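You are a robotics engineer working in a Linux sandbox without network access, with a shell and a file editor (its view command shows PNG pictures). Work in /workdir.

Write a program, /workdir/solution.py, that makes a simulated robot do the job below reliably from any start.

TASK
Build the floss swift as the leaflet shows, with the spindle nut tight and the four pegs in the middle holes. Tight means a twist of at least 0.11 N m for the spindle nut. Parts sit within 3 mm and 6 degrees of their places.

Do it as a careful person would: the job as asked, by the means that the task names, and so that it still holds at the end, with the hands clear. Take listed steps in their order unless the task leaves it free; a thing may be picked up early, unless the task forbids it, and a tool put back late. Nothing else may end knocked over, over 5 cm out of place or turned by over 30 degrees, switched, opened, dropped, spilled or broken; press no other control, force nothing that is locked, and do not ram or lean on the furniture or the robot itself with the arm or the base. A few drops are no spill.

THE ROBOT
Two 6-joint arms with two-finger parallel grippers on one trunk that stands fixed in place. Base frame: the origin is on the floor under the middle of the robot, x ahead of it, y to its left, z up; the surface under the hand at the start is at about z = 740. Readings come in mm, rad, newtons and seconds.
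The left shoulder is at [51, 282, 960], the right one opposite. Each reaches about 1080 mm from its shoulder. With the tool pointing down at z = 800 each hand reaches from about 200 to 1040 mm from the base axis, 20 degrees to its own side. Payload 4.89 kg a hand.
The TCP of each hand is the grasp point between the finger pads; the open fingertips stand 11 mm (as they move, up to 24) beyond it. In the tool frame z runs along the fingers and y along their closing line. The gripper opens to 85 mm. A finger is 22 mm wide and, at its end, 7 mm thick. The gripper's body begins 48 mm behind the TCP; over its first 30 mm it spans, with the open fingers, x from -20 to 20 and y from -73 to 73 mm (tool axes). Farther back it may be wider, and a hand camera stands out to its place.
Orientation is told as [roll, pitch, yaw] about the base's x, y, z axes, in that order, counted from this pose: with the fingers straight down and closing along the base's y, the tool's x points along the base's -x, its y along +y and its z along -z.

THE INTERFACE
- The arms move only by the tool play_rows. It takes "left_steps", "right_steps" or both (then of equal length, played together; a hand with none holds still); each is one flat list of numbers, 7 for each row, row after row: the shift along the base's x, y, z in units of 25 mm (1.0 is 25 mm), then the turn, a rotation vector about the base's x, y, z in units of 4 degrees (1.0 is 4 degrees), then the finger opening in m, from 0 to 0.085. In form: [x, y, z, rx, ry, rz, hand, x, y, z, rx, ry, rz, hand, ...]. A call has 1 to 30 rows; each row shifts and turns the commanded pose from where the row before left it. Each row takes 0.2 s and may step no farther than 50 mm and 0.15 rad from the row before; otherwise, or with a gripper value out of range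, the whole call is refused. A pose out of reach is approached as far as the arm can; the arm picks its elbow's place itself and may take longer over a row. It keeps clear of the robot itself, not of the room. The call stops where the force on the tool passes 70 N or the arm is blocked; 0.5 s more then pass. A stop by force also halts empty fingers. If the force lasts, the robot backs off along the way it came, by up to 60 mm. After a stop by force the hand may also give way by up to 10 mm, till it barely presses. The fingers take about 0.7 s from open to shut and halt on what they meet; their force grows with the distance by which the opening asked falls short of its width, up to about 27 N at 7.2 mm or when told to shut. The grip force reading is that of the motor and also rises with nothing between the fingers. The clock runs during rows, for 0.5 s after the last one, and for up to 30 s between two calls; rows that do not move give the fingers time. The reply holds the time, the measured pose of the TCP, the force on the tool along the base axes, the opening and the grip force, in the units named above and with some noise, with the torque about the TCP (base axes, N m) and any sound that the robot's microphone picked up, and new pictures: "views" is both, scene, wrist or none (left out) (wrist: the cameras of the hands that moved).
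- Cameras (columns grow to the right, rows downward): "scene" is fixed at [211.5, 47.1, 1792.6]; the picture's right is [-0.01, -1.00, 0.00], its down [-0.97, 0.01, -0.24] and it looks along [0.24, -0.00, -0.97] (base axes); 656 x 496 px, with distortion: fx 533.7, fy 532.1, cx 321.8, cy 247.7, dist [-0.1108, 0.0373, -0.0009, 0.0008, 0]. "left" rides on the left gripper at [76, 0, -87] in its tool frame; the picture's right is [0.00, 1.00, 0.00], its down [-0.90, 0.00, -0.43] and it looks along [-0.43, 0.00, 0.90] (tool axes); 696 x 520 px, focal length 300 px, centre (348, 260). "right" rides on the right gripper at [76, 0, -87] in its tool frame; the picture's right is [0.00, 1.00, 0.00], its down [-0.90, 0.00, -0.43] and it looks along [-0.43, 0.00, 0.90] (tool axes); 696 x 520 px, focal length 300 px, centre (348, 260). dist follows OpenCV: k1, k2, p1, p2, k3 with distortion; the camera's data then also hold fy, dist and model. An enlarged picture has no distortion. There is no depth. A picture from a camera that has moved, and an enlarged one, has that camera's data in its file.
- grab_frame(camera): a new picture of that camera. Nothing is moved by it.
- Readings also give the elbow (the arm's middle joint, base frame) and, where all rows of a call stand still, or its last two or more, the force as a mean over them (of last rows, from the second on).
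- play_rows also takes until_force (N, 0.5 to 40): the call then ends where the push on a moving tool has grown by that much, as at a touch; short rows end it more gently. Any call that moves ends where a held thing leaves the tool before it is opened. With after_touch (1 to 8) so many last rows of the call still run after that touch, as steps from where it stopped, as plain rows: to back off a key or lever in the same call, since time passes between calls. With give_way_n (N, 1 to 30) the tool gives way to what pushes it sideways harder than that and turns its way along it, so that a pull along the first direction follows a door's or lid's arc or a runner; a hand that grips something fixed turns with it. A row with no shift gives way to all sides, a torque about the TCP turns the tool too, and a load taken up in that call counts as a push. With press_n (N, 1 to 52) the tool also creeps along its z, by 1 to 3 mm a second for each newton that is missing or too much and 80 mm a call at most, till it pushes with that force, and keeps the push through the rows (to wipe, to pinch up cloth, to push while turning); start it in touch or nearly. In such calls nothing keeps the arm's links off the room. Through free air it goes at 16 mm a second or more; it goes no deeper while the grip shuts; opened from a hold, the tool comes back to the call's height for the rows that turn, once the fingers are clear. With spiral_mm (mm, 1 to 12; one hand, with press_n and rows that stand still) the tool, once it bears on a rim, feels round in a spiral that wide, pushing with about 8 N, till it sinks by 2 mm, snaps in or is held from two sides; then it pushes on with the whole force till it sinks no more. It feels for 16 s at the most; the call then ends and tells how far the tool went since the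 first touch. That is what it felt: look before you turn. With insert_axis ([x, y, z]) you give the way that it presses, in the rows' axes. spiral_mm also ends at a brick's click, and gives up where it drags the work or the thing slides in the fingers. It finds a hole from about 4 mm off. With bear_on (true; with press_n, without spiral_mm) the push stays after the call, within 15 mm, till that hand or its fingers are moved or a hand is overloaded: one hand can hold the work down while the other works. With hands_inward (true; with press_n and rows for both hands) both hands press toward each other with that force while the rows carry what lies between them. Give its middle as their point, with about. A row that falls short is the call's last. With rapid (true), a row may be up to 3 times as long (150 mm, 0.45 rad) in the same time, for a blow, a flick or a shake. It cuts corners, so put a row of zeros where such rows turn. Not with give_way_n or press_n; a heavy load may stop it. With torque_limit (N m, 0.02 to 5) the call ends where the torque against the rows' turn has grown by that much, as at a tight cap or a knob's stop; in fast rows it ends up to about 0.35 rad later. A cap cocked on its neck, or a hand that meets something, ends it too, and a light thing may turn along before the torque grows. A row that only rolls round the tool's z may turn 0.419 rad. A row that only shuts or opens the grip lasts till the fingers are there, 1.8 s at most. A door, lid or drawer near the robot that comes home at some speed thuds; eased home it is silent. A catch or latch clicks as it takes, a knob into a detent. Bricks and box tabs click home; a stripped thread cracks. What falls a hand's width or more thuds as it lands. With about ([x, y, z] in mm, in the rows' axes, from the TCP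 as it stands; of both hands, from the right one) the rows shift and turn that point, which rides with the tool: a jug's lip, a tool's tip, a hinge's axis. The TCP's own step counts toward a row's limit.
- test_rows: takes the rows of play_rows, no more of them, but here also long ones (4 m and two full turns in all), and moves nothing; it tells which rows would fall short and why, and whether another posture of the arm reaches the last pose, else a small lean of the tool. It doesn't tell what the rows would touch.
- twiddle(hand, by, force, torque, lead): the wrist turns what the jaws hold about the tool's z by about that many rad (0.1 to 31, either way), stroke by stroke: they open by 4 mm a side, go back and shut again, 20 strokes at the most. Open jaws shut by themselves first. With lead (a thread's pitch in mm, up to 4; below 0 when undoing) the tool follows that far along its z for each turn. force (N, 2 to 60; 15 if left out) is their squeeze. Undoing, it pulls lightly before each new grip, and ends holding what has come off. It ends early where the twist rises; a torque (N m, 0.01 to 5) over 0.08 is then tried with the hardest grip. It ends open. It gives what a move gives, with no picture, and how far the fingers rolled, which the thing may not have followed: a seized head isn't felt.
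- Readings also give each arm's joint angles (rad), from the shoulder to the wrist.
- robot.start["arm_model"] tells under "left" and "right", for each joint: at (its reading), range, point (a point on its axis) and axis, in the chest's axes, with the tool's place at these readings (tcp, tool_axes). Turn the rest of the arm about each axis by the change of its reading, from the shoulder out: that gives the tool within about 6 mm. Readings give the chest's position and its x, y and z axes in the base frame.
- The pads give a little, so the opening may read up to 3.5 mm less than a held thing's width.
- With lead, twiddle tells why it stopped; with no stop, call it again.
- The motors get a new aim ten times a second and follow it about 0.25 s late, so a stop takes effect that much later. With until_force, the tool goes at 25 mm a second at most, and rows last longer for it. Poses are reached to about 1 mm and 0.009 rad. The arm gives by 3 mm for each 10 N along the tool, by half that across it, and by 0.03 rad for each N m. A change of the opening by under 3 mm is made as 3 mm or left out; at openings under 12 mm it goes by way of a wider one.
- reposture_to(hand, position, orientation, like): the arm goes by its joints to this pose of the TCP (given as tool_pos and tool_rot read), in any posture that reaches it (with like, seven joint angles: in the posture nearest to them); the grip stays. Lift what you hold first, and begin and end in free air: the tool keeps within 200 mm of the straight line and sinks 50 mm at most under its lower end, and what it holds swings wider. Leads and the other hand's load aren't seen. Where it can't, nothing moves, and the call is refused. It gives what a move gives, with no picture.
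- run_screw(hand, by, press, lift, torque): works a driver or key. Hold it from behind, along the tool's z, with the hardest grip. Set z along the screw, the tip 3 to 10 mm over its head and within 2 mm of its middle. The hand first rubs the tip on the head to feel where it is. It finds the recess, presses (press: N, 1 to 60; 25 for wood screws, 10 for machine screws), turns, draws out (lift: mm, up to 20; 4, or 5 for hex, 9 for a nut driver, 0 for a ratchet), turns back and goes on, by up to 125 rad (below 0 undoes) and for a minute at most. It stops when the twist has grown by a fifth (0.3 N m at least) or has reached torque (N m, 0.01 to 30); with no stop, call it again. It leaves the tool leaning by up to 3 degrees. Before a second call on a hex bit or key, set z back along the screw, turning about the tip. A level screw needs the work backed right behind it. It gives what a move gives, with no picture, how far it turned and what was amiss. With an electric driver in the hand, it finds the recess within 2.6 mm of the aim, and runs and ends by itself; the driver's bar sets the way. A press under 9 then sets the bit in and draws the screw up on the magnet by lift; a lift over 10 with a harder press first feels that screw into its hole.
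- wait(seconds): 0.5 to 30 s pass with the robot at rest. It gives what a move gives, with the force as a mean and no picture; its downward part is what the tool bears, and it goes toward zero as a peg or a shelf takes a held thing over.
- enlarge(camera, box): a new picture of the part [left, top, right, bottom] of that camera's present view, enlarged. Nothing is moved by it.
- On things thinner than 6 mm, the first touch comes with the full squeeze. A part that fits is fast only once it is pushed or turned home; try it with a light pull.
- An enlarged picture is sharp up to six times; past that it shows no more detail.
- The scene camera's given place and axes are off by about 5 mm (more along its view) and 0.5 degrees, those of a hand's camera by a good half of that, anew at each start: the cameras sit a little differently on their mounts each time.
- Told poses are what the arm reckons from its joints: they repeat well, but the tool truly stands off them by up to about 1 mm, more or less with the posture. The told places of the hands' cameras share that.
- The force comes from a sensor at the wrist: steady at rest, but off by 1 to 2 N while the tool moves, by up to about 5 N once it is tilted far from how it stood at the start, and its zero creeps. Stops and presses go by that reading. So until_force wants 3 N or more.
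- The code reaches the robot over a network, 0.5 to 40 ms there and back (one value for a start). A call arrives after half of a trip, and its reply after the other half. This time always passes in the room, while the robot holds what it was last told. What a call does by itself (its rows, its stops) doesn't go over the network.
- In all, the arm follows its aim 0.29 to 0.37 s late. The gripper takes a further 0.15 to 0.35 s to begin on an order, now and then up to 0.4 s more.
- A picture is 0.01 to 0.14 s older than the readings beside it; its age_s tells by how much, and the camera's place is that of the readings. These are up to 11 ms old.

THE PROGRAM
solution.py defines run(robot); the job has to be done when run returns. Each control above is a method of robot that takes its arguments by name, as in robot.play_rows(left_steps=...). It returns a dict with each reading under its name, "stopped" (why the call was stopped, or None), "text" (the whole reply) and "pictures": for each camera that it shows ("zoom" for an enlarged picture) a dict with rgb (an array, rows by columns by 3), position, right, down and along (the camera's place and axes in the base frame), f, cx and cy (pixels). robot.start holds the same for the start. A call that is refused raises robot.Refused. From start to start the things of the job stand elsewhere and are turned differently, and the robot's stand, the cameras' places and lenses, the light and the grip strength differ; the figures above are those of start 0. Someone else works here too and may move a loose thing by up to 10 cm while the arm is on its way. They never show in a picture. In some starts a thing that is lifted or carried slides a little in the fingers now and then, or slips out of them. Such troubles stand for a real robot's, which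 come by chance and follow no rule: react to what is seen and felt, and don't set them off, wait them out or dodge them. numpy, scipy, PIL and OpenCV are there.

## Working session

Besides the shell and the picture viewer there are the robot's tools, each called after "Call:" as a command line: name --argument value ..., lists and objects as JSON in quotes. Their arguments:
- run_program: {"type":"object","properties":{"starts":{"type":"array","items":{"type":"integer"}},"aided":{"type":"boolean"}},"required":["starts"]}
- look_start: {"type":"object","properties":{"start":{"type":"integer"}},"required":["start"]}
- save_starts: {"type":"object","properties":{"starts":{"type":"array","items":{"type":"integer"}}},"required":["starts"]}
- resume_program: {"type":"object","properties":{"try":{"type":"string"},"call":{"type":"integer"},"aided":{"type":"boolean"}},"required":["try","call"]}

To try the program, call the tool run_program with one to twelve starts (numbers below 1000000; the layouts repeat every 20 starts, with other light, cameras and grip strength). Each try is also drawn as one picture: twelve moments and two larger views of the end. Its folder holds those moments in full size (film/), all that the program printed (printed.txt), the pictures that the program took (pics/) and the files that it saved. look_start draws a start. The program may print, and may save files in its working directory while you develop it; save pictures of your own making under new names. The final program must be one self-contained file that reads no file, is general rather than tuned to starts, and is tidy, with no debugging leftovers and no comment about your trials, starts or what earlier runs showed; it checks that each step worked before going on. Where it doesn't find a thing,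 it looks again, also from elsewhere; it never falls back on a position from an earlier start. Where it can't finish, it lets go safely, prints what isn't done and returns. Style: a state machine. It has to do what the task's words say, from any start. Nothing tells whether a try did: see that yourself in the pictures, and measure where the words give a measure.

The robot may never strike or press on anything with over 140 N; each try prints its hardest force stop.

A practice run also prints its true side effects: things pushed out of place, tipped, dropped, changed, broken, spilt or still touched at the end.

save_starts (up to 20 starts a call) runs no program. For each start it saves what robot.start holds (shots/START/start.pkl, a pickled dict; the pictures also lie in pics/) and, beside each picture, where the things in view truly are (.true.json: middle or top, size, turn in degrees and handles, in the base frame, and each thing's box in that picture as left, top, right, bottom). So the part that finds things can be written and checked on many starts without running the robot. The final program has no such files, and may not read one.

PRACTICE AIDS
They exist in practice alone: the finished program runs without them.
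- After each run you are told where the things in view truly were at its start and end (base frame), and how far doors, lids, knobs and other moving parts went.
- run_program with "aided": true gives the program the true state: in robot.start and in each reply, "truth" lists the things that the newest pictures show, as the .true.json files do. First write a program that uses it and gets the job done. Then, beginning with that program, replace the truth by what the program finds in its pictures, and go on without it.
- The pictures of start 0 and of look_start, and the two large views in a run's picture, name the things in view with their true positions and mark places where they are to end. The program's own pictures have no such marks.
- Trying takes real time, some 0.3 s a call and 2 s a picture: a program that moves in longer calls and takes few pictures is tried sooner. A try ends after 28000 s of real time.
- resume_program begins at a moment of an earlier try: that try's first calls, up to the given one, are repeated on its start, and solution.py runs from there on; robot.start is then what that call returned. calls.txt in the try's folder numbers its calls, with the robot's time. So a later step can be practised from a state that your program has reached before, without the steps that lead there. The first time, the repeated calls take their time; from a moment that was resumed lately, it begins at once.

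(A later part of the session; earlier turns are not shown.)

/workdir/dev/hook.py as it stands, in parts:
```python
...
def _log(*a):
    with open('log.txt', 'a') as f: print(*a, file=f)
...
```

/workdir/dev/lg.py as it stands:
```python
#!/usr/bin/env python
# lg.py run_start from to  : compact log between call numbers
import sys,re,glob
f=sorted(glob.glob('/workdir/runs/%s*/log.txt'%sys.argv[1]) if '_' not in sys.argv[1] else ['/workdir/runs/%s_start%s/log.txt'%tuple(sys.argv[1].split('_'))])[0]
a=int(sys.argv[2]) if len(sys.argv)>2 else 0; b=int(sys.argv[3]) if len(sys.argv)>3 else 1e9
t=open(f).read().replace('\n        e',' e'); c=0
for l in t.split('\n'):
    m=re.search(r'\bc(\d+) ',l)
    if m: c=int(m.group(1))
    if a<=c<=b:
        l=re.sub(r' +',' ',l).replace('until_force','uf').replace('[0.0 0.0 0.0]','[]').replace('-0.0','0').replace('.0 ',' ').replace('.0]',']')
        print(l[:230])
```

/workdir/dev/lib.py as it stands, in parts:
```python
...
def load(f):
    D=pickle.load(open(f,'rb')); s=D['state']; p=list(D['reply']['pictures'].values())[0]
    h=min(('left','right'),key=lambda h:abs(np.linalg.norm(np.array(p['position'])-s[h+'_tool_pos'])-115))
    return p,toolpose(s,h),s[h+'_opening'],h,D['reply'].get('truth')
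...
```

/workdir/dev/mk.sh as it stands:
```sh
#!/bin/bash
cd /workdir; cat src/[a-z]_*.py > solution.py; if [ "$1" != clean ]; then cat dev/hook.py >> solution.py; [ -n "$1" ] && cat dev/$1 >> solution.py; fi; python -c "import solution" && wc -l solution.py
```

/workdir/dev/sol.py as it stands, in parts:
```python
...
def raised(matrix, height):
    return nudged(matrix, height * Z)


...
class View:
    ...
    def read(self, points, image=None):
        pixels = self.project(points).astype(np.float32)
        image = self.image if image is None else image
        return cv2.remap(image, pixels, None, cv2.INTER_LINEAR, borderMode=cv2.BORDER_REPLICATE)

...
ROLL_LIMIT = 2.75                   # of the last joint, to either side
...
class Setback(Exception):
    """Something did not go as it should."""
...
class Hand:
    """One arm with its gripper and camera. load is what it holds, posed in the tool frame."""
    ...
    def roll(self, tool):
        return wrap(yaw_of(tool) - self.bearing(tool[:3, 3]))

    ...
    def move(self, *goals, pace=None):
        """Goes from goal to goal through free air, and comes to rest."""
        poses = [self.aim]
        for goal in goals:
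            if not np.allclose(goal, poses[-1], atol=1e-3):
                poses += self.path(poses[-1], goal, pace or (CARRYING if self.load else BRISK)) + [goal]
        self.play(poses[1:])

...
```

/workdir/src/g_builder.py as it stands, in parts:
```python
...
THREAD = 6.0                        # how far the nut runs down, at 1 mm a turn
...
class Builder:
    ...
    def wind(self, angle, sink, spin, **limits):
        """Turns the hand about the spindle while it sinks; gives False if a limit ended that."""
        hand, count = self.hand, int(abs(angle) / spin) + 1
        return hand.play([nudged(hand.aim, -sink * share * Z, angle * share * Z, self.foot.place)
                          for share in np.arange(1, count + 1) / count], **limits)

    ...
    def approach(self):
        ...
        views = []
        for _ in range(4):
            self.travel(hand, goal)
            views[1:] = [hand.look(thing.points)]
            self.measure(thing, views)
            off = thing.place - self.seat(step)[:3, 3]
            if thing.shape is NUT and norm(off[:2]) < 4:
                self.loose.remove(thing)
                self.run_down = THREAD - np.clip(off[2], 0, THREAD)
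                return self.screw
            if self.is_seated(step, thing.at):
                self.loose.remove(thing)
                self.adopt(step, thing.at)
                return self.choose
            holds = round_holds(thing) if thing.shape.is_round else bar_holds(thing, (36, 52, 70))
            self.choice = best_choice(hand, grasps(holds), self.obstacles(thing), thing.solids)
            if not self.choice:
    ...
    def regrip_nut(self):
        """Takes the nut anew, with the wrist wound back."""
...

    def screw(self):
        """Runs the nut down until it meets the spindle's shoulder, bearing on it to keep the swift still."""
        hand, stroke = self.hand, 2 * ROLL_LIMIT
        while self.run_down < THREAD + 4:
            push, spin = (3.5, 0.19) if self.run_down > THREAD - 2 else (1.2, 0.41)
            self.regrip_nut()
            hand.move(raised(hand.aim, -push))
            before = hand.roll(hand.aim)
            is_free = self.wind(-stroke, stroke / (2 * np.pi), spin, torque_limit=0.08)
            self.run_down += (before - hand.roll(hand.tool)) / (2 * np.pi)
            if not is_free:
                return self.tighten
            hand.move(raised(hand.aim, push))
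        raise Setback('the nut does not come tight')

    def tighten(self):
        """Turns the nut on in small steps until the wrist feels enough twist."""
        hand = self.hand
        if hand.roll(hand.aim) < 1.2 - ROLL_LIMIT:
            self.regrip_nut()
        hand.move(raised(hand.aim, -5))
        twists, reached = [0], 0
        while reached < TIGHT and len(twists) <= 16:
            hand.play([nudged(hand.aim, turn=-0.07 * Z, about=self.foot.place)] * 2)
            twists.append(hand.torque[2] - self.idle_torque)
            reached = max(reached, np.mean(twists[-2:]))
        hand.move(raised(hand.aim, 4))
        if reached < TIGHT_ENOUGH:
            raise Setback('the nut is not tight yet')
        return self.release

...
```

```bash
cd /workdir; n=$(grep -E "^START_NUT" runs/031_start13/log.txt | sed -E 's/.* c([0-9]+) .*/\1/'); dev/lg.py 031_13 $((n-3)) $((n+85))
```

```text
 c184 t245.5 r n5 [400.8 48.9 865] [-0.3 1.1 0] F [-0.1 0 0] Tz 0.01 o 25.1 g 23.3 e [-0.1 -0.5 0.1] [-0.2 0.1 0]
 c185 t246.5 r n2 [400.9 49.7 864.6] [-0.3 1.1 0] F [0 0.5 -0.3] Tz 0.00 o 25.1 g 22.8 e [-0.2 -0.4 -0.2] [-0.2 0.1 0]
THREAD (spindle nut) c185 t246 wall 318
 c186 t247.8 r n3 [401 49.9 857] [-0.2 1.1 0] F [-0.6 -0.5 -0.1] Tz 0.00 o 25.1 g 22.8 uf e [-0.1 -0.2 -0.6] [-0.1 0.1 0]
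START_NUT (spindle nut) c186 t248 wall 321
 c187 t251.7 r n16 [401.6 48.8 857.2] [-0.3 1.1 -114.5] F [-0.9 2.2 0.1] Tz 0.03 o 25.1 g 22.8 e [-0.2 -0.2 -0.4] [0.2 0.1 0]
SCREW (spindle nut) c187 t252 wall 338
 c188 t252.8 r n1 [401.6 48.8 857.3] [-0.3 1.1 -114.5] F [-0.7 0.7 -0.1] Tz 0.01 o 38.3 g 0.1 e [-0.2 -0.2 -0.3] [0.2 0.1 0]
 c189 t253.8 r n2 [401.4 48.9 858.3] [0.2 0.2 -114.5] F [0 0.5 -0.5] Tz 0.01 o 38.3 g 0.1 e [0.2 -0.5 0.5] [0.1 -0.3 0.1]
 c190 t257.3 r n14 [401.3 48.9 858.3] [0.4 -0.2 -161.5] F [-0.6 0.4 -0.1] Tz 0.00 o 38.3 g 0.2 e [0.1 -0.4 0.5] [-0.5 0.1 0.1]
 c191 t258.8 r n1 [401.2 49 858.4] [0.4 -0.1 -161.5] F [-1.1 0.4 0.2] Tz 0.01 o 25.7 g 22.8 e [0 -0.3 0.6] [-0.4 0 0.1]
 c192 t259.8 r n2 [401.2 49 858.4] [0.4 -0.1 -161.5] F [-1.2 0.3 2.4] Tz 0.01 o 25.7 g 23.4 e [0 -0.3 1.8] [-0.4 0 0.1]
 c193 t264.1 r n14 [401.3 48.8 857.4] [0.4 -0.1 -116.8] F [-1.4 -0.2 4.8] Tz 0.02 o 25.7 g 22.7 torque_limit e [0.1 -0.6 1.6] [-0.3 -0.3 0]
 c194 t265.2 r n2 [401.3 48.8 857.4] [0.4 -0.1 -116.9] F [-0.9 -0.2 2.4] Tz 0.03 o 25.7 g 23 e [0.1 -0.6 0.4] [-0.3 -0.3 -0.2]
 c195 t266.3 r n1 [401.4 48.9 856.4] [0.4 -0.1 -116.9] F [-0.2 0.3 0.3] Tz 0.01 o 38.3 g 0.1 e [0.2 -0.5 -0.6] [-0.3 -0.3 -0.2]
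 c196 t267.3 r n2 [401.2 49.6 857.1] [-0.3 0.1 -116.9] F [-0.1 0 0.2] Tz 0.00 o 38.3 g 0 e [0 0.2 0.1] [0.2 0.2 0]
 c197 t270.8 r n14 [401.2 49.6 857.2] [-0.1 -0.1 -161.5] F [-0.5 0.4 -0.3] Tz 0.01 o 38.3 g 0.1 e [0 0.3 0.2] [0.1 0.1 0.1]
 c198 t272.3 r n1 [401.2 49.6 857.2] [-0.1 -0.1 -161.4] F [-0.4 0.3 0] Tz 0.00 o 25.1 g 23.2 e [0 0.3 0.2] [0.1 0.1 0.2]
 c199 t273.4 r n2 [401.2 49.6 857.2] [-0.1 -0.1 -161.4] F [-0.8 0.3 2.6] Tz 0.01 o 25.1 g 23.1 e [0 0.3 1.4] [0.1 0.1 0.2]
 c200 t277.6 r n14 [401.5 49.7 856.3] [-0.2 0 -116.6] F [-1.4 -0.3 5] Tz 0.03 o 25.1 g 22.3 torque_limit e [0.3 0.3 1.4] [0.1 0.2 0.1]
 c201 t278.7 r n2 [401.5 49.7 856.3] [-0.2 0 -116.7] F [-0.7 0 3.1] Tz 0.03 o 25.1 g 23.1 e [0.3 0.3 0.2] [0.1 0.2 0]
 c202 t280 r n1 [401.4 49.6 855.8] [-0.2 0 -116.7] F [-0.3 0.4 0.2] Tz 0.00 o 38.3 g 0 e [0.2 0.2 -0.3] [0.1 0.2 0]
 c203 t281.1 r n2 [401.4 49.6 855.8] [-0.2 0 -116.7] F [-0.4 0.5 0.1] Tz 01 o 38.3 g 0 e [0.2 0.2 -0.3] [0.1 0.2 0]
 c204 t284.5 r n14 [401.4 49.6 855.8] [0 -0.1 -161.4] F [0.1 0.7 0.1] Tz 0.01 o 38.3 g 0.1 e [0.2 0.3 -0.3] [0 0.1 0.2]
 c205 t285.8 r n1 [401.3 49.7 855.9] [0 -0.1 -161.4] F [-0.1 0.9 0.4] Tz 0.01 o 25.1 g 23.1 e [0.1 0.4 -0.2] [0 0.1 0.2]
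 c206 t286.9 r n2 [401.3 49.7 855.8] [0 -0.1 -161.4] F [-0.1 0.1 2.9] Tz 0.01 o 25.1 g 22.9 e [0.1 0.4 0.9] [0 0.1 0.2]
 c207 t291.1 r n14 [401.2 49.3 854.9] [0.1 0 -116.7] F [-0.9 0.1 5.6] Tz 0.03 o 25.1 g 23 torque_limit e [0 -0.1 0.9] [-0.1 -0.1 0]
 c208 t292.2 r n2 [401.2 49.3 854.9] [0.1 0 -116.7] F [-0.1 0.8 0.5] Tz 02 o 25.1 g 22.6 e [0 -0.1 -0.3] [-0.1 -0.1 0]
 c209 t293.5 r n1 [401.2 49.3 854.9] [0.1 0 -116.6] F [-0.2 0.8 0.3] Tz 0.01 o 38.3 g 0.1 e [0 -0.1 -0.3] [-0.1 -0.1 0.1]
 c210 t294.5 r n2 [401.2 49.3 854.9] [0.1 0 -116.6] F [-0.5 0.9 0] Tz 0.00 o 38.3 g 0 e [0 -0.1 -0.3] [-0.1 -0.1 0]
 c211 t298 r n14 [401.2 49.3 854.9] [0 0 -161.6] F [0 0 -0.1] Tz 0.00 o 38.3 g 0.1 e [0 0 -0.3] []
 c212 t299.3 r n1 [401.2 49.4 854.9] [0 0 -161.6] F [-0.1 0.2 -0.3] Tz 0.02 o 25.1 g 22.8 e [0 0.1 -0.3] []
 c213 t300.4 r n2 [401.2 49.4 854.9] [0 0 -161.6] F [-0.5 -0.3 2.5] Tz 0.02 o 25.1 g 22.5 e [0 0.1 0.9] []
 c214 t304.6 r n14 [401.2 49.3 854.1] [0 0 -117] F [-0.7 -0.3 5.3] Tz 0.03 o 25.1 g 23.6 torque_limit e [0 -0.1 1] [0 0 -0.3]
 c215 t305.7 r n2 [401.2 49.3 854.1] [0 0 -117] F [-0.1 0.2 2.9] Tz 0.03 o 25.1 g 22.3 e [0 -0.1 -0.2] [0 0 -0.3]
 c216 t307.2 r n1 [401.1 49.3 853] [0 0 -116.8] F [-0.1 0.3 0.4] Tz 0.01 o 38.3 g 0.1 e [-0.1 -0.1 -1.3] [0 0 -0.1]
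 c217 t308.2 r n2 [401.4 49.2 855] [0 0 -116.8] F [0.1 -0.1 -0.1] Tz 0.00 o 38.3 g 0.1 e [0.2 -0.2 0.7] []
 c218 t311.7 r n14 [401.3 49.5 854.6] [-0.1 0 -161.5] F [-0.4 0.7 0.1] Tz 0.00 o 38.3 g 0.1 e [0.1 0.2 0.3] [0.1 0 0.1]
 c219 t313 r n1 [401.3 49.5 854.7] [-0.1 0 -161.5] F [-0.5 0.6 0] Tz 0.01 o 25.1 g 22.6 e [0.1 0.2 0.4] [0.1 0 0.1]
 c220 t314.1 r n2 [401.3 49.5 854.7] [-0.1 0 -161.5] F [-1 0.3 2.6] Tz 0.01 o 25.1 g 23 e [0.1 0.2 1.6] [0.1 0 0.1]
 c221 t318.8 r n14 [401.5 49.5 853.6] [-0.1 -0.1 -117] F [-1.2 -0.2 5.6] Tz 0.03 o 25.1 g 22.7 torque_limit e [0.3 0.1 1.3] [-0.1 0.2 -0.3]
 c222 t319.8 r n2 [401.4 49.5 853.6] [-0.1 -0.1 -117.1] F [-0.7 0.2 3.3] Tz 0.03 o 25.1 g 22.1 e [0.2 0.1 0.1] [-0.1 0.2 -0.4]
 c223 t321.3 r n1 [401.4 49.4 853.6] [-0.1 -0.1 -116.6] F [-0.4 0.4 0] Tz 0.00 o 38.3 g 0.2 e [0.2 0 0.1] [-0.1 0.2 0.1]
 c224 t322.4 r n2 [401.5 49.5 853.6] [-0.1 -0.1 -116.6] F [-0.2 0.3 -0.2] Tz 0.00 o 38.3 g 0 e [0.3 0.1 0.1] [-0.1 0.2 0]
 c225 t325.8 r n14 [400.7 49.4 853] [0.2 0.1 -161.6] F [0 0.1 0.1] Tz 0.01 o 38.3 g 0.1 e [-0.5 0.1 -0.5] [-0.1 -0.2 0]
 c226 t327.3 r n1 [400.7 49.4 853.1] [0.2 0.2 -161.6] F [-0.6 0.2 -0.2] Tz 0.01 o 25.1 g 22.5 e [-0.5 0.1 -0.4] [-0.1 -0.2 0]
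 c227 t328.4 r n2 [400.7 49.4 853.1] [0.2 0.2 -161.6] F [-1.4 -0.7 7.1] Tz 0.01 o 25.1 g 22.6 e [-0.5 0.1 3.1] [-0.1 -0.2 0]
 c228 t336 r n29 [400.9 49.3 852.1] [0.1 0.1 -116.7] F [-1.1 -0.4 5.4] Tz 0.03 o 25.1 g 22.9 torque_limit e [-0.3 -0.1 3] [0.1 -0.2 0]
 c229 t337.1 r n2 [400.9 49.2 852.3] [0.1 0.1 -116.8] F [-0.4 0.3 0.3] Tz 0.01 o 25.1 g 23.3 e [-0.3 -0.2 -0.3] [0.1 -0.2 0]
 c230 t338.4 r n1 [400.9 49.3 853.4] [0.1 0.1 -116.8] F [-0.1 0.3 -0.2] Tz 0.00 o 38.3 g 0.2 e [-0.3 -0.1 0.8] [0.1 -0.2 0]
 c231 t339.4 r n2 [401 49.2 852.2] [0.1 0.1 -116.8] F [-0.4 0.4 -0.2] Tz 0.00 o 38.3 g 0 e [-0.2 -0.2 -0.4] [0.1 -0.2 0]
 c232 t342.9 r n14 [401 49.2 852.2] [0 0 -161.6] F [-0.1 0.3 0.1] Tz 0.02 o 38.3 g 0.1 e [-0.2 -0.1 -0.4] []
 c233 t344.4 r n1 [401 49.3 852.2] [0 0 -161.6] F [0.1 0.1 0.4] Tz 0.02 o 25.1 g 23 e [-0.2 0 -0.4] []
 c234 t345.5 r n2 [401 49.3 852.2] [0 0 -161.6] F [-1.5 -1 7.6] Tz 0.02 o 25.1 g 22.8 e [-0.2 0 3.1] []
 c235 t349.3 r n29 [401.5 49.9 851.9] [-0.1 -0.1 57.3] F [-0.3 0.2 0.4] Tz 05 o 25.1 g 22.6 torque_limit STOP row 15
TIGHTEN (spindle nut) c235 t349 wall 578
 c236 t350.4 r n2 [401.5 49.9 851.8] [-0.1 -0.1 57.9] F [-2 -2 12.1] Tz 01 o 25.1 g 23 e [0 0 4.9] [0 0 0.6]
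 c237 t351.5 r n2 [401.7 49.9 851.1] [-0.2 -0.2 54.2] F [-2.2 -1.4 11.7] Tz 0.20 o 25.1 g 23.1 e [0.2 0 4.2] [0 -0.1 0.9]
 c238 t352.5 r n2 [401.8 50 851.1] [-0.3 -0.3 50.3] F [-1.9 -0.9 9.5] Tz 0.20 o 25.1 g 23 e [0.2 0.2 4.2] [0 -0.3 1]
 c239 t353.6 r n2 [401.8 50 851.1] [-0.2 -0.2 49.9] F [-0.4 0.6 0.5] Tz 0.05 o 25.1 g 22.9 e [0.2 0.2 0.2] [0.1 -0.1 0.6]
RELEASE (spindle nut) c239 t354 wall 594
 c240 t354.9 r n1 [401.8 50 851.1] [-0.2 -0.2 49.9] F [-0.5 0.3 0.1] Tz 0.00 o 38.3 g 0 e [0.2 0.2 0.2] [0.1 -0.1 0.6]
 c241 t356.1 r n3 [401.9 49.9 875.6] [-0.2 -0.2 49.9] F [-0.7 0.7 -0.1] Tz 02 o 38.3 g 0 e [0.1 -0.1 0] []
 m40 spindle nut v [242] merit 0.70 seen 56 [401.7 49.6 831.2] tilt [0.1 0] up yaw 89.9 d [0.5 0.2 0.4] err [0.7 -0.4 0.2] 0.04s
SURVEY (first peg) c242 t356 wall 598
 c243 t358.5 r n8 [358.7 -170.6 1019.8] [0.2 0.2 -0.1] F [-0.1 0.8 -0.1] Tz 01 o 85.1 g 0.1 e [-0.2 -0.3 -0.2] [0.2 0.2 -0.1]
 c244 t360.4 l n6 [358.8 268.5 1019.2] [0 -0.1 -0.3] F [-0.4 -0.1 0] Tz 0.03 o 84.8 g 0.1 e [-0.1 -1.2 -0.8] [0 -0.1 -0.3]
 m41 arm v [245, 246] merit 0.86 seen 527 [400.5 49.3 809.9] tilt [0 0] up yaw 93.7 d [-0.6 0 0.1] err [-0.5 -0.7 -0.1] 0.36s
 m42 feet v [245, 246] merit 0.76 seen 372 [400.5 49.3 758.1] tilt [-0.1 0] up yaw 95.9 d [0 0 0.2] err [-0.5 -0.7 0.1] 0.28s
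 m43 peg v [245, 246] merit 0.09 seen 172 [299.4 41.4 844.6] tilt [-0.1 0.2] up yaw -176.3 d [-3.2 -1.5 1.4] err [-5.6 186.4 54.6] 0.06s
 m44 peg v [245, 246] merit 0.30 seen 145 [500.4 59.5 844.5] tilt [-2 -0.8] up yaw -176.3 d [2.3 4 0.4] err [15.4 204.5 54.5] 0.07s
 m45 peg v [245, 246] merit 0.22 seen 129 [391.6 146 853.6] tilt [1.6 1.4] up yaw 93.6 d [-2.6 -1.1 9.9] err [26.6 291 63.6] 0.05s
 m46 peg v [245, 246] merit 0.26 seen 130 [403.7 -45.3 849.7] tilt [-0.7 -2.3] up yaw 93.6 d [-3 3.2 6] err [-21.3 99.7 59.7] 0.05s
 search v [245, 246] 4 0.8s peg[305 -145 793]0 peg[365 -145 791]0 peg[486 -145 790]1 peg[426 -145 790]0
CHOOSE (first peg) c246 t360 wall 603
TRUE_UP (first peg) c246 t360 wall 603
 c247 t363.9 l n6 [313.4 479 1039.3] [-0.1 -0.2 -0.3] F [-0.1 -0.9 0.1] Tz 0.01 o 84.8 g 0.1 e [-0.5 -0.7 -0.7] [-0.1 -0.2 -0.3]
 c248 t365.8 r n6 [415 -6.3 952.2] [0.1 0.3 -0.1] F [-0.3 -0.1 0.2] Tz 0.01 o 52.5 g 0.1 e [-0.5 -0.6 -0.9] [0.1 0.3 -0.1]
 m47 arm v [249] merit 0.93 seen 253 [401.4 49.5 810] tilt [-0.1 -0.1] up yaw 93.6 d [0.9 0.2 -0.2] err [0.4 -0.5 0] 0.07s
 choice ('cost 0 room 5.0', '[506.1 56 828.7]', 'yaw 3 pitch 0 open 52') 0.03s
 c251 t367.6 r n5 [507 56.5 854.8] [-0.1 -0.2 3.4] F [-0.9 0.3 0.2] Tz 0.01 o 52.5 g 0 e [0.9 0.5 0.1] [-0.2 0.1 -0.2]
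 c252 t370.1 r n9 [507 56.6 828.9] [-0.1 -0.2 3.3] F [-0.2 0.4 0.5] Tz 0.01 o 52.5 g 0 uf e [0.9 0.6 0.4] [-0.2 0.1 -0.3]
 c253 t372.2 r n1 [507 56.6 828.8] [-0.1 -0.2 3.5] F [0.1 0.6 0.4] Tz 0.01 o 30 g 22.3 e [0.9 0.6 0.3] [-0.2 0.1 -0.1]
 c254 t373.3 r n2 [506.5 60.4 828.9] [-0.1 -0.2 5.9] F [-0.6 -0.3 -0.1] Tz 0.04 o 30 g 22.7 e [0.7 0.3 0.4] [-0.2 0.1 0.1]
 c255 t374.5 r n1 [506.5 60.4 828.9] [-0.1 -0.2 5.9] F [-0.5 -0.2 -0.1] Tz 0.00 o 52.5 g 0 e [0.7 0.3 0.4] [-0.2 0.1 0.1]
SETBACK the arms had to be turned to stand over the feet
RECOVER (first peg) c255 t374 wall 625
 c256 t375.6 r n2 [506.5 60.4 828.9] [-0.1 -0.2 5.9] F [-0.3 -0.2 -0.1] Tz 0.00 o 52.5 g 0 e [] []
 c257 t377.5 r n6 [506.5 60.2 916.4] [0 -0.4 5.9] F [-0.5 0.6 -0.6] Tz 01 o 52.5 g 0.1 e [0 -0.2 0.7] [0.1 -0.2 0]
SURVEY (first peg) c257 t378 wall 627
 c258 t379.8 r n8 [358.4 -170.4 1020.3] [0.1 -0.2 0] F [0.4 0.4 -0.8] Tz 0.01 o 85.1 g 0 e [-0.5 -0.1 0.3] [0.1 -0.2 0]
 c259 t381.6 l n6 [358.7 269 1019.1] [0 -0.1 -0.3] F [-0.9 -0.2 0.1] Tz 0.01 o 84.8 g 0.1 e [-0.2 -0.7 -0.9] [0 -0.1 -0.3]
 m48 arm v [260, 261] merit 0.80 seen 525 [400.6 48.8 809.4] tilt [-0.1 0.1] up yaw 95.6 d [-0.9 -0.7 -0.6] err [-0.4 -0.2 -0.6] 0.38s
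 m49 feet v [260, 261] merit 0.65 seen 233 [400.3 48.8 757.1] tilt [-0.1 0] up yaw 95.8 d [-0.2 0 -0.3] err [-0.7 -1.2 -0.9] 0.29s
 m50 peg v [260, 261] merit 0.10 seen 171 [303.8 38.2 848.3] tilt [0.4 1.4] up yaw -174.4 d [1.1 -1 6] err [-1.2 183.2 58.3] 0.06s
 m51 peg v [260, 261] merit 0.28 seen 148 [501.2 59.9 843.9] tilt [-0.5 -1.4] up yaw -174.4 d [3.4 1.5 1] err [16.2 204.9 53.9] 0.07s
 m52 peg v [260, 261] merit 0.23 seen 131 [391.1 143.2 849.5] tilt [0.9 0.7] up yaw 95.6 d [0.4 -3.2 7.1] err [26.1 288.2 59.5] 0.06s
 m53 peg v [260, 261] merit 0.20 seen 130 [406.6 -47.1 848.3] tilt [1.1 -2.7] up yaw 95.6 d [-3.4 1.6 5.6] err [-18.4 97.9 58.3] 0.06s
 search v [260, 261] 4 0.9s peg[306 -145 790]0 peg[366 -146 790]0 peg[488 -146 790]3 peg[429 -145 790]4
CHOOSE (first peg) c261 t382 wall 633
 c262 t385.4 l n6 [313.5 478.8 1039.8] [-0.1 -0.2 -0.3] F [-0.2 -0.7 0.2] Tz 0.02 o 84.8 g 0.1 e [-0.4 -0.9 -0.2] [-0.1 -0.2 -0.3]
APPROACH (first peg) c262 t385 wall 635
 c263 t387 r n5 [345.5 -100.4 879] [0.1 -0.3 0] F [-0.5 -0.5 0.3] Tz 0.01 o 41.2 g 0.1 e [-0.3 0 0.1] [0.1 -0.3 0]
 m54 peg v [264] merit 0.79 seen 81 [305.5 -145.1 790.3] tilt [-0.2 -0.1] up yaw 0 d [-0.3 0.3 0.4] err [0.5 -0.1 0.3] 0.06s
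 choice ('cost 0 room 5.0', '[305.5 -145 830.5]', 'yaw 0 pitch 0 open 40') 0.03s
 c266 t388.4 r n3 [305.1 -145.1 868.9] [0.2 -0.3 0] F [-0.1 0.7 -0.2] Tz 0.01 o 41.2 g 0.1 e [-0.4 -0.1 0.4] [0.2 -0.3 0]
 m55 peg v [264, 267] merit 0.85 seen 139 [305.6 -145.3 789.7] tilt [-0.1 0] up yaw 0 d [0.1 -0.2 -0.6] err [0.6 -0.3 -0.3] 0.10s
 choice ('cost 0 room 5.0', '[305.6 -145.2 829.9]', 'yaw 0 pitch 0 open 40') 0.02s
PICK (first peg) c268 t388 wall 638
 c269 t389.7 r n2 [305.3 -145.2 855.6] [0.1 0.2 0] F [-0.3 0.1 0.6] Tz 0.01 o 40.9 g 0.2 e [-0.3 0 -0.3] [0.1 0.2 0]
 c270 t392.1 r n9 [305.4 -145 830.1] [0.1 0.2 0] F [0 0.5 0.9] Tz 0.01 o 40.9 g 0.1 uf e [-0.2 0.2 -0.1] [0.1 0.2 0]
 c271 t393.4 r n1 [305.4 -145 830.1] [0.1 0.2 0] F [-0.2 0.2 0.5] Tz 0.02 o 18.8 g 22.4 e [-0.2 0.2 -0.1] [0.1 0.2 0]
```

```bash
cd /workdir; cat > dev/x_turn.py <<'EOF'
_pl2 = Hand.play
def _pl3(self, poses, **k):
    r = _pl2(self, poses, **k)
    g = self.robot.r.grab_frame(camera='scene')
    _log('        TRUE', *['%s %s %s' % (x['name'][:9], x['centre'], x.get('turn_deg', x.get('turn'))) for x in g['truth'] if x['name'] in ('spindle foot', 'swift arm', 'spindle nut')])
    return r
Hand.play = _pl3
def _go(b):
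    st = b.start_nut
    while st != b.survey: st = st()
EOF
python - <<'EOF'
import pickle,glob
f=sorted(glob.glob('/workdir/runs/031_start13/v*.pkl'))[-1]
T=pickle.load(open(f,'rb'))[-1]
for x in T: print(x)
EOF
grep -n "^186\|^ *186" runs/031_start13/calls.txt; dev/res.py 031_13 186 x_turn.py start_nut
```

```text
{'name': 'cross foot', 'centre': [401.0, 50.0, 758.0], 'size': [220.0, 40.0, 18.0], 'yaw': 6.0, 'tilt': 180, 'foot_top_z': [749.0, 767.0]}
{'name': 'wooden hub', 'centre': [401.0, 50.0, 782.0], 'size': [40.0, 40.0, 30.0], 'yaw': -131.0, 'tilt': 0, 'foot_top_z': [767.0, 797.0]}
{'name': 'nylon washer', 'centre': [401.0, 50.0, 799.0], 'size': [30.0, 30.0, 5.0], 'yaw': -83.0, 'tilt': 0, 'foot_top_z': [797.0, 802.0]}
{'name': 'nylon washer', 'centre': [401.0, 49.0, 820.0], 'size': [30.0, 30.0, 5.0], 'yaw': -90.0, 'tilt': 0, 'foot_top_z': [818.0, 823.0]}
{'name': 'swift arm', 'centre': [401.0, 49.0, 810.0], 'size': [270.0, 30.0, 16.0], 'yaw': 96.0, 'tilt': 0, 'foot_top_z': [802.0, 818.0]}
{'name': 'swift arm', 'centre': [401.0, 49.0, 810.0], 'size': [270.0, 30.0, 16.0], 'yaw': 6.0, 'tilt': 180, 'foot_top_z': [802.0, 818.0]}
{'name': 'swift peg', 'centre': [303.0, 39.0, 843.0], 'size': [19.0, 19.0, 79.0], 'yaw': -174.0, 'tilt': 0, 'foot_top_z': [804.0, 883.0]}
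{'name': 'swift peg', 'centre': [391.0, 147.0, 843.0], 'size': [19.0, 19.0, 79.0], 'yaw': -84.0, 'tilt': 0, 'foot_top_z': [804.0, 883.0]}
{'name': 'swift peg', 'centre': [410.0, -48.0, 843.0], 'size': [19.0, 19.0, 79.0], 'yaw': -84.0, 'tilt': 0, 'foot_top_z': [804.0, 883.0]}
{'name': 'swift peg', 'centre': [498.0, 60.0, 843.0], 'size': [19.0, 19.0, 79.0], 'yaw': -174.0, 'tilt': 0, 'foot_top_z': [804.0, 883.0]}
{'name': 'spindle nut', 'centre': [401.0, 50.0, 831.0], 'size': [26.0, 26.0, 14.0], 'yaw': -136.0, 'tilt': 0, 'foot_top_z': [824.0, 838.0]}
{'name': 'spindle foot', 'centre': [401.0, 50.0, 791.0], 'size': [220.0, 40.0, 84.0], 'yaw': -84.0, 'tilt': 0, 'foot_top_z': [749.0, 833.0]}
{'name': 'floss swift board', 'centre': [395.0, 50.0, 752.0], 'size': [740.0, 310.0, 25.0], 'yaw': -90.0, 'tilt': 0, 'foot_top_z': [740.0, 765.0]}
{'name': 'swift leaflet', 'centre': [698.0, 155.0, 873.0], 'size': [420.0, 193.0, 265.0], 'yaw': -97.0, 'tilt': 0, 'foot_top_z': [740.0, 1005.0]}
186:186 247.8 s play_rows
1737 solution.py
/workdir/runs/031_start13/s186_start_nut.pkl
```

```bash
cd /workdir; sed -i "s/x.get('turn_deg', x.get('turn'))/x['yaw']/" dev/x_turn.py; dev/res.py 031_13 186 x_turn.py start_nut
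```

```text
1737 solution.py
/workdir/runs/031_start13/s186_start_nut.pkl
```

Call:
resume_program --try "runs/031_start13" --call 186 --aided true

```text
start 13: the program ran to its end; ended at 359 s after 113 calls; force stops 0; side effects: none; picture: runs/032_start13/film.png
truly, at the start (base frame, mm): cross foot middle [395.0, 245.0, 758.0], turned 0.0 degrees; wooden hub middle [497.0, -338.0, 760.0], turned 136.0 degrees; nylon washer middle [390.0, -225.0, 760.0], turned -90.0 degrees; nylon washer middle [470.0, -225.0, 760.0], turned -90.0 degrees; swift arm middle [403.0, 315.0, 757.0], turned 0.0 degrees; swift arm middle [403.0, 380.0, 757.0], turned 0.0 degrees; swift peg middle [305.0, -145.0, 790.0], turned -90.0 degrees; swift peg middle [365.0, -145.0, 790.0], turned -90.0 degrees; swift peg middle [425.0, -145.0, 790.0], turned -90.0 degrees; swift peg middle [485.0, -145.0, 790.0], turned -90.0 degrees; spindle nut middle [339.0, -254.0, 756.0], turned -142.0 degrees; swift leaflet middle [698.0, 155.0, 873.0], turned -97.0 degrees; spindle foot middle [400.0, 50.0, 791.0], turned -90.0 degrees; floss swift board middle [395.0, 50.0, 752.0], turned -90.0 degrees
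truly, at the end (base frame, mm): cross foot middle [401.0, 50.0, 758.0], turned 4.0 degrees; wooden hub middle [401.0, 50.0, 782.0], turned -133.0 degrees; nylon washer middle [401.0, 50.0, 820.0], turned -94.0 degrees; swift arm middle [401.0, 50.0, 810.0], turned 93.0 degrees; swift arm middle [401.0, 50.0, 810.0], turned 3.0 degrees; swift peg middle [305.0, -145.0, 790.0], turned -90.0 degrees; swift peg middle [365.0, -145.0, 790.0], turned -90.0 degrees; swift peg middle [425.0, -145.0, 790.0], turned -90.0 degrees; swift peg middle [485.0, -145.0, 790.0], turned -90.0 degrees; spindle nut middle [401.0, 50.0, 831.0], turned -135.0 degrees; spindle foot middle [401.0, 50.0, 791.0], turned -86.0 degrees; floss swift board middle [395.0, 50.0, 752.0], turned -90.0 degrees; swift leaflet middle [698.0, 155.0, 873.0], turned -97.0 degrees
```

```bash
cd /workdir; dev/lg.py 032_13 | grep -v "^ m" | sed -E 's/ e \[.*//; s/swift arm \[[^]]*\]/A/g; s/spindle n/N/; s/spindle f/F/' | paste -sd' ' | sed 's/ c\([0-9]\)/\nc\1/g' | cut -c1-210
```

```text
START_NUT (Nut)
c188 t0 wall 1 
c189 t251.7 r n16 [401.4 48.2 857] [0 1.2 -114.5] F [-1.5 -0.2 -0.4] Tz 0.03 o 25.1 g 22.7  TRUE A 89 A -1 N [401.0, 49.0, 837] 103 F [401.0, 49.0, 791] -92.0 SCREW (Nut)
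c189 t252 wall 21 
c190 t253 r n1 [401.4 48.2 857.1] [0 1.2 -114.5] F [-0.6 0.3 0] Tz 0.01 o 38.3 g 0.1  TRUE A 89 A -1 N [401.0, 49.0, 837] 103 F [401.0, 49.0, 791] -92.0 
c191 t254.1 r n2 [401.2 49.6 858.3] [0 -0.1 -114.6] F [-0.7 0.5 0] Tz 0.00 o 38.3 g 0.1  TRUE A 89 A -1 N [401.0, 49.0, 837] 103 F [401.0, 49.0, 791] -92.0 
c192 t257.6 r n14 [401.2 49.7 858.3] [0 -0.4 -161.7] F [0 0.3 -0.3] Tz 01 o 38.3 g 0  TRUE A 89 A -1 N [401.0, 49.0, 837] 103 F [401.0, 49.0, 791] -92.0 
c193 t259.1 r n1 [401.2 49.7 858.3] [0 -0.4 -161.7] F [-0.3 -0.2 0] Tz 0.00 o 25.7 g 22.3  TRUE A 89 A -1 N [401.0, 50.0, 837] 103 F [401.0, 50.0, 791] -92.0 
c194 t260.2 r n2 [401.2 49.7 858.3] [0 -0.4 -161.7] F [-0.7 -0.6 2.2] Tz 01 o 25.7 g 22.5  TRUE A 89 A -1 N [401.0, 50.0, 837] 103 F [401.0, 50.0, 791] -92.0 
c195 t265.4 r n14 [401.5 49.5 857.5] [-0.1 -0.3 -116.9] F [-1.5 0 5.1] Tz 0.02 o 25.7 g 22.9 torque_limit  TRUE A 89 A -1 N [401.0, 50.0, 836] 148 F [401.0, 50.0, 791] -92.0 
c196 t266.5 r n2 [401.5 49.5 857.5] [-0.1 -0.3 -117] F [-0.6 0.6 2.8] Tz 0.02 o 25.7 g 22.6  TRUE A 89 A -1 N [401.0, 50.0, 836] 148 F [401.0, 50.0, 791] -92.0 
c197 t267.8 r n1 [401.6 49.4 856.4] [-0.1 -0.3 -117] F [0.2 0.5 0.2] Tz 0.01 o 38.3 g 0  TRUE A 89 A -1 N [401.0, 50.0, 836] 148 F [401.0, 50.0, 791] -92.0 
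c198 t268.9 r n2 [401.6 49.2 857.4] [0.1 0.4 -117] F [-0.4 0.3 -0.2] Tz 0.01 o 38.3 g 0  TRUE A 89 A -1 N [401.0, 50.0, 836] 148 F [401.0, 50.0, 791] -92.0 
c199 t272.4 r n14 [401.4 49.3 857.3] [0.3 0 -161.5] F [-0.6 0.3 0.3] Tz 0.00 o 38.3 g 0  TRUE A 89 A -1 N [401.0, 50.0, 836] 148 F [401.0, 50.0, 791] -92.0 
c200 t273.6 r n1 [401.4 49.3 857.4] [-0.2 0.1 -161.5] F [-0.1 0.8 0.4] Tz 0.01 o 25.1 g 22.6  TRUE A 89 A -1 N [401.0, 50.0, 836] 148 F [401.0, 50.0, 791] -92.0 
c201 t274.7 r n2 [401.4 49.4 857.4] [-0.2 0.1 -161.5] F [-0.3 0.3 2.7] Tz 0.00 o 25.1 g 22.9  TRUE A 89 A -1 N [401.0, 50.0, 836] 148 F [401.0, 50.0, 791] -92.0 
c202 t279.8 r n14 [401.5 49.3 856.4] [-0.1 0 -116.7] F [-1.4 -0.5 5.9] Tz 0.03 o 25.1 g 23 torque_limit  TRUE A 89 A -1 N [401.0, 50.0, 835] -168 F [401.0, 50.0, 791] -92.0 
c203 t280.9 r n2 [401.4 49.3 856.5] [-0.1 0 -116.8] F [-0.6 0 3.4] Tz 0.02 o 25.1 g 22.3  TRUE A 89 A -1 N [401.0, 50.0, 835] -168 F [401.0, 50.0, 791] -92.0 
c204 t282.2 r n1 [401.4 49.3 855.5] [-0.1 0 -116.4] F [-0.5 0.1 0.6] Tz 0.00 o 38.3 g 0  TRUE A 89 A -1 N [401.0, 50.0, 835] -168 F [401.0, 50.0, 791] -92.0 
c205 t283.3 r n2 [401.3 49.4 856.4] [-0.1 0 -116.3] F [-0.5 0.5 -0.1] Tz 0.00 o 38.3 g 0  TRUE A 89 A -1 N [401.0, 50.0, 835] -168 F [401.0, 50.0, 791] -92.0 
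c206 t286.8 r n14 [401.3 49.8 856.2] [0.2 -0.1 -161.7] F [-0.5 0.6 -0.4] Tz 0.00 o 38.3 g 0  TRUE A 89 A -1 N [401.0, 50.0, 835] -168 F [401.0, 50.0, 791] -92.0 
c207 t288.1 r n1 [401.3 49.8 856.3] [0.2 -0.1 -161.7] F [-0.2 0 -0.1] Tz 0.01 o 25.1 g 23.3  TRUE A 89 A -1 N [401.0, 50.0, 835] -168 F [401.0, 50.0, 791] -92.0 
c208 t289.2 r n2 [401.3 49.8 856.3] [0.2 -0.1 -161.7] F [-0.5 -0.4 2.2] Tz 0.01 o 25.1 g 22.7  TRUE A 89 A -1 N [401.0, 50.0, 835] -168 F [401.0, 50.0, 791] -92.0 
c209 t293.1 r n14 [401.2 49.7 855.5] [0.2 0 -117] F [-1 -0.4 5.3] Tz 0.02 o 25.1 g 23 torque_limit  TRUE A 89 A -1 N [401.0, 50.0, 834] -123 F [401.0, 50.0, 791] -92.0 
c210 t294.2 r n2 [401.2 49.7 855.5] [0.2 0 -117.1] F [-0.3 -0.2 3.2] Tz 0.02 o 25.1 g 22.5  TRUE A 89 A -1 N [401.0, 50.0, 834] -123 F [401.0, 50.0, 791] -92.0 
c211 t295.5 r n1 [401.2 49.7 855.5] [0.2 0 -117.2] F [-0.4 0.3 0.2] Tz 0.00 o 38.3 g 0  TRUE A 89 A -1 N [401.0, 50.0, 834] -123 F [401.0, 50.0, 791] -92.0 
c212 t296.6 r n2 [401.4 49.6 854.5] [0.2 0 -117.1] F [-0.1 0.2 0.1] Tz 0.01 o 38.3 g 0.1  TRUE A 89 A -1 N [401.0, 50.0, 834] -123 F [401.0, 50.0, 791] -92.0 
c213 t300.1 r n14 [401.2 49.7 854.5] [0 0.1 -161.3] F [0 0.2 0.2] Tz 0.00 o 38.3 g 0.1  TRUE A 89 A -1 N [401.0, 50.0, 834] -123 F [401.0, 50.0, 791] -92.0 
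c214 t301.4 r n1 [401.2 49.7 854.5] [0 0.1 -161.2] F [-0.1 0.4 0.2] Tz 0.01 o 25.1 g 22.9  TRUE A 89 A -1 N [401.0, 50.0, 834] -123 F [401.0, 50.0, 791] -92.0 
c215 t302.5 r n2 [401.2 49.7 854.5] [0 0.1 -161.2] F [-0.5 -0.1 2.7] Tz 0.01 o 25.1 g 22.7  TRUE A 89 A -1 N [401.0, 50.0, 834] -123 F [401.0, 50.0, 791] -92.0 
c216 t307.2 r n14 [401.2 49.1 853.8] [0 0 -116.6] F [-0.7 -0.1 3.5] Tz 0.03 o 25.1 g 22.2 torque_limit  TRUE A 89 A -1 N [401.0, 50.0, 833] -79 F [401.0, 50.0, 791] -92.0 
c217 t308.3 r n2 [401.2 49.1 853.8] [0 0 -116.5] F [-0.4 0.1 0.8] Tz 02 o 25.1 g 22.4  TRUE A 89 A -1 N [401.0, 50.0, 833] -79 F [401.0, 50.0, 791] -92.0 
c218 t309.8 r n1 [401.2 49.1 853.8] [0 0 -116.4] F [-0.5 -0.4 0.3] Tz 0.01 o 38.3 g 0.1  TRUE A 89 A -1 N [401.0, 50.0, 833] -79 F [401.0, 50.0, 791] -92.0 
c219 t310.9 r n2 [400.9 50.2 853.8] [0 0 -116.4] F [-0.5 0 0.3] Tz 0.01 o 38.3 g 0.1  TRUE A 89 A -1 N [401.0, 50.0, 833] -79 F [401.0, 50.0, 791] -92.0 
c220 t314.4 r n14 [401 50.3 854] [0 0 -161.5] F [-0.2 0.7 0.1] Tz 0.00 o 38.3 g 0  TRUE A 89 A -1 N [401.0, 50.0, 833] -79 F [401.0, 50.0, 791] -92.0 
c221 t315.7 r n1 [401.1 50.2 854] [0 0 -161.5] F [0.3 0.2 0.5] Tz 0.01 o 25.1 g 22.7  TRUE A 89 A -1 N [401.0, 50.0, 834] -79 F [401.0, 50.0, 791] -92.0 
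c222 t316.8 r n2 [401.2 50.2 854] [0 0 -161.5] F [0.2 0.6 2.8] Tz 0.02 o 25.1 g 23.1  TRUE A 89 A -1 N [401.0, 50.0, 833] -79 F [401.0, 50.0, 791] -92.0 
c223 t320.3 r n14 [401.2 50.2 852.9] [0 0.1 -116.8] F [-0.8 -0.7 5.4] Tz 0.02 o 25.1 g 23.1 torque_limit  TRUE A 89 A -1 N [401.0, 50.0, 833] -34 F [401.0, 50.0, 791] -92.0 
c224 t321.4 r n2 [401.2 50.2 852.9] [0 0.1 -116.9] F [0.3 -0.2 3.3] Tz 0.03 o 25.1 g 23.4  TRUE A 89 A -1 N [401.0, 50.0, 833] -34 F [401.0, 50.0, 791] -92.0 
c225 t322.7 r n1 [401.2 50.2 852.8] [0 0.1 -116.7] F [0 -0.1 0.4] Tz 0.00 o 38.3 g 0  TRUE A 89 A -1 N [401.0, 50.0, 833] -34 F [401.0, 50.0, 791] -92.0 
c226 t323.8 r n2 [401.3 49 852.8] [0 0.1 -116.7] F [-0.2 0.5 0.6] Tz 0.00 o 38.3 g 0  TRUE A 89 A -1 N [401.0, 50.0, 833] -34 F [401.0, 50.0, 791] -92.0 
c227 t327.3 r n14 [401.3 49 852.6] [-0.1 -0.2 -161.7] F [-0.3 0.6 0.2] Tz 0.00 o 38.3 g 0.2  TRUE A 89 A -1 N [401.0, 50.0, 833] -34 F [401.0, 50.0, 791] -92.0 
c228 t328.8 r n1 [401.2 49.1 852.7] [-0.2 -0.2 -161.6] F [-0.8 1.2 0.6] Tz 0.00 o 25.1 g 22.9  TRUE A 89 A -1 N [401.0, 50.0, 833] -34 F [401.0, 50.0, 791] -92.0 
c229 t329.8 r n2 [401.2 49.1 852.7] [-0.2 -0.2 -161.6] F [-1.5 -0.7 7.8] Tz 0.01 o 25.1 g 22.9  TRUE A 89 A -1 N [401.0, 50.0, 833] -34 F [401.0, 50.0, 791] -92.0 
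c230 t338.3 r n29 [401.3 49 851.8] [0 -0.1 -116.7] F [-1.8 -0.2 4.9] Tz 0.03 o 25.1 g 23.1 torque_limit  TRUE A 89 A -1 N [401.0, 50.0, 832] 11 F [401.0, 50.0, 791] -92.0 
c231 t339.4 r n2 [401.2 49 852] [0 0 -116.7] F [-0.8 0.9 0.2] Tz 0.01 o 25.1 g 23.1  TRUE A 89 A -1 N [401.0, 50.0, 832] 11 F [401.0, 50.0, 791] -92.0 
c232 t340.7 r n1 [401.3 48.8 852.9] [0 0 -116.7] F [-0.1 0.6 0] Tz 0.00 o 38.3 g 0  TRUE A 89 A -1 N [401.0, 50.0, 832] 11 F [401.0, 50.0, 791] -92.0 
c233 t341.8 r n2 [401.3 48.8 852.9] [0 0 -116.7] F [-0.3 0.5 -0.2] Tz 0.00 o 38.3 g 0.1  TRUE A 89 A -1 N [401.0, 50.0, 832] 11 F [401.0, 50.0, 791] -92.0 
c234 t345.3 r n14 [401.3 49.8 852.8] [0 -0.2 -161.7] F [-0.2 0.9 0.2] Tz 02 o 38.3 g 0.1  TRUE A 89 A -1 N [401.0, 50.0, 832] 11 F [401.0, 50.0, 791] -92.0 
c235 t346.6 r n1 [401.3 49.9 852.7] [0.1 -0.2 -161.6] F [-0.4 0.8 -0.1] Tz 0.00 o 25.1 g 23  TRUE A 89 A -1 N [401.0, 50.0, 832] 11 F [401.0, 50.0, 791] -92.0 
c236 t347.7 r n2 [401.3 49.9 852.7] [0.1 -0.2 -161.6] F [-1.7 -0.8 6.9] Tz 0.01 o 25.1 g 22.4  TRUE A 89 A -1 N [401.0, 50.0, 832] 11 F [401.0, 50.0, 791] -92.0 
c237 t351.9 r n29 [401.1 49.9 852.4] [-0.2 -0.2 60.2] F [-0.5 -0.3 0.9] Tz -0.12 o 25.1 g 22.8 torque_limit STOP row 15  TRUE A 92 A 3 N [401.0, 50.0, 831] -130 F [401.0, 50.0, 791] -86.0 TIGHTEN (Nut)
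c237 t352 wall 290 
c238 t353 r n2 [401.1 49.9 852.3] [-0.2 -0.3 60.7] F [-2.4 -1.7 12.1] Tz 03 o 25.1 g 22.9  TRUE A 93 A 3 N [401.0, 50.0, 831] -129 F [401.0, 50.0, 791] -85.0 
c239 t354.1 r n2 [401.2 50.1 851.9] [-0.3 -0.4 57.4] F [-1.7 -1.7 11.2] Tz 0.19 o 25.1 g 22  TRUE A 93 A 3 N [401.0, 50.0, 831] -131 F [401.0, 50.0, 791] -85.0 
c240 t355.2 r n2 [401.4 50.2 851.8] [-0.3 -0.4 53] F [-1.1 -1.8 10.1] Tz 0.19 o 25.1 g 23  TRUE A 93 A 3 N [401.0, 50.0, 831] -135 F [401.0, 50.0, 791] -86.0 
c241 t356.3 r n2 [401.4 50.3 851.9] [-0.3 -0.4 52.7] F [0.3 0 0.7] Tz 0.05 o 25.1 g 22.8  TRUE A 93 A 3 N [401.0, 50.0, 831] -135 F [401.0, 50.0, 791] -86.0 RELEASE (Nut)
c241 t356 wall 307 
c242 t357.6 r n1 [401.4 50.2 851.8] [-0.3 -0.4 52.7] F [0.1 0 0.5] Tz 0.00 o 38.3 g 0.2  TRUE A 93 A 3 N [401.0, 50.0, 831] -135 F [401.0, 50.0, 791] -86.0 
c243 t358.9 r n3 [401.4 50.1 875.7] [-0.3 -0.4 52.7] F [-0.5 0 -0.5] Tz 02 o 38.3 g 0.1  TRUE A 93 A 3 N [401.0, 50.0, 831] -135 F [401.0, 50.0, 791] -86.0 END t359 wall 312 
```

```bash
cd /workdir; python - <<'EOF'
import glob,pickle
for f in sorted(glob.glob('runs/0[23]*/s*_tighten.pkl')):
    d=pickle.load(open(f,'rb')); print(f, d.get('more',{}).get('run_down'))
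EOF
for d in runs/031_start*; do echo $d; awk '/^TIGHTEN/{f=1; print p} /^RELEASE/{f=0} f&&/ c[0-9]/{print} {if($0~/ c[0-9]+ t/)p=$0}' $d/log.txt | grep -v TIGHTEN | sed -E 's/.*\] \[(.*)\] F \[(.*)\] Tz ([-0-9.]+).*/\1 | \2 | \3/' | awk -F'|' '{split($1,a," "); split($2,b," "); printf "yaw%s F%s T%s; ", a[3], b[3], $3} END{print ""}'; done
```

```text
runs/020_start0/s238_tighten.pkl None
runs/020_start1/s240_tighten.pkl None
runs/020_start5/s234_tighten.pkl None
runs/024_start0/s214_tighten.pkl None
runs/024_start1/s283_tighten.pkl None
runs/024_start3/s222_tighten.pkl None
runs/024_start5/s238_tighten.pkl None
runs/031_start10/s235_tighten.pkl 5.968937344246555
runs/031_start11/s220_tighten.pkl 5.964828112042474
runs/031_start13/s235_tighten.pkl 5.963594366486891
runs/031_start2/s238_tighten.pkl 5.9583433309528475
runs/031_start4/s244_tighten.pkl 5.961400630144259
runs/031_start6/s241_tighten.pkl 5.984035711658051
runs/031_start7/s244_tighten.pkl 5.964040161853871
runs/031_start8/s222_tighten.pkl 5.969946465322362
runs/032_start13/s237_tighten.pkl 5.955529990012435
runs/031_start10
yaw45.8 F0.0 T -0.14; yaw46.4 F12.0 T -0.10; yaw43.1 F10.1 T 0.13; yaw39.2 F9.1 T 0.15; yaw35.2 F9.2 T 0.15; yaw34.9 F0.9 T 0.02; 
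runs/031_start11
yaw44.2 F0.0 T -0.08; yaw44.7 F11.2 T -0.11; yaw41.2 F8.0 T 0.03; yaw37.4 F6.7 T 0.13; yaw33.3 F6.4 T 0.14; yaw29.3 F6.9 T 0.17; yaw25.5 F5.8 T 0.21; yaw25.0 F0.4 T 0.02; 
runs/031_start13
yaw57.3 F0.4 T -0.05; yaw57.9 F12.1 T -0.01; yaw54.2 F11.7 T 0.20; yaw50.3 F9.5 T 0.20; yaw49.9 F0.5 T 0.05; 
runs/031_start2
yaw59.1 F1.1 T -0.15; yaw59.1 F11.7 T -0.12; yaw56.0 F11.2 T 0.18; yaw51.7 F12.2 T 0.18; yaw51.4 F2.8 T 0.07; 
runs/031_start4
yaw45.9 F-0.1 T -0.07; yaw45.9 F10.7 T -0.07; yaw42.3 F9.8 T 0.11; yaw38.3 F8.4 T 0.16; yaw34.2 F8.0 T 0.18; yaw30.5 F8.2 T 0.19; yaw30.2 F0.3 T 0.03; 
runs/031_start6
yaw33.3 F-0.1 T -0.14; yaw34.0 F11.2 T -0.12; yaw30.8 F11.5 T 0.18; yaw26.6 F11.0 T 0.17; yaw22.4 F7.3 T 0.03; yaw18.6 F7.9 T 0.13; yaw14.8 F6.7 T 0.21; yaw10.7 F5.6 T 0.23; yaw10.2 F0.1 T 0.01; 
runs/031_start7
yaw38.1 F0.2 T -0.12; yaw38.2 F11.6 T -0.13; yaw34.8 F11.0 T 0.14; yaw31.0 F11.0 T 0.15; yaw26.9 F10.5 T 0.18; yaw26.7 F2.1 T 0.09; 
runs/031_start8
yaw48.3 F0.4 T -0.09; yaw48.4 F10.8 T -0.06; yaw45.0 F10.9 T 0.17; yaw41.1 F10.8 T 0.19; yaw37.1 F10.6 T 0.21; yaw36.9 F2.5 T 0.10; 
```

```bash
cd /workdir; cat dev/ed.py; python - <<'EOF'
import re
p='src/g_builder.py'; s=open(p).read()
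old=s[s.index("    def screw(self):"):s.index("    def tighten(self):")]
new='''    def screw(self):
        """Runs the nut down to the spindle's shoulder; slowly at the end, or the stop turns the swift."""
        hand = self.hand
        while self.run_down < THREAD + 4:
            self.regrip_nut()
            free = 2 * np.pi * (THREAD - 0.2 - self.run_down)
            stroke, spin, push = (min(free, 2 * ROLL_LIMIT), 0.41, 1.2) if free > 0.3 else (2 * ROLL_LIMIT, 0.03, 3.5)
            hand.move(raised(hand.aim, -push))
            before = hand.roll(hand.aim)
            is_free = self.wind(-stroke, stroke / (2 * np.pi), spin, torque_limit=0.08)
            self.run_down += (before - hand.roll(hand.tool)) / (2 * np.pi)
            if not is_free:
                return self.tighten
            hand.move(raised(hand.aim, push))
        raise Setback('the nut does not come tight')

'''
s=s.replace(old,new)
s=s.replace("self.run_down = THREAD - np.clip(off[2], 0, THREAD)","self.run_down = THREAD - np.clip(off[2] - 0.8, 0, THREAD)")
open(p,'w').write(s)
EOF
dev/mk.sh
```

```text
def sub(f,a,b):
    f='/workdir/'+f; s=open(f).read(); assert s.count(a)==1,(f,a,s.count(a)); open(f,'w').write(s.replace(a,b))
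def between(f,a,b,new):
    f='/workdir/'+f; s=open(f).read(); assert s.count(a)==1,(f,a,s.count(a)); i=s.index(a); j=s.index(b,i) if b else len(s); open(f,'w').write(s[:i]+new+s[j:])
1694 solution.py
```

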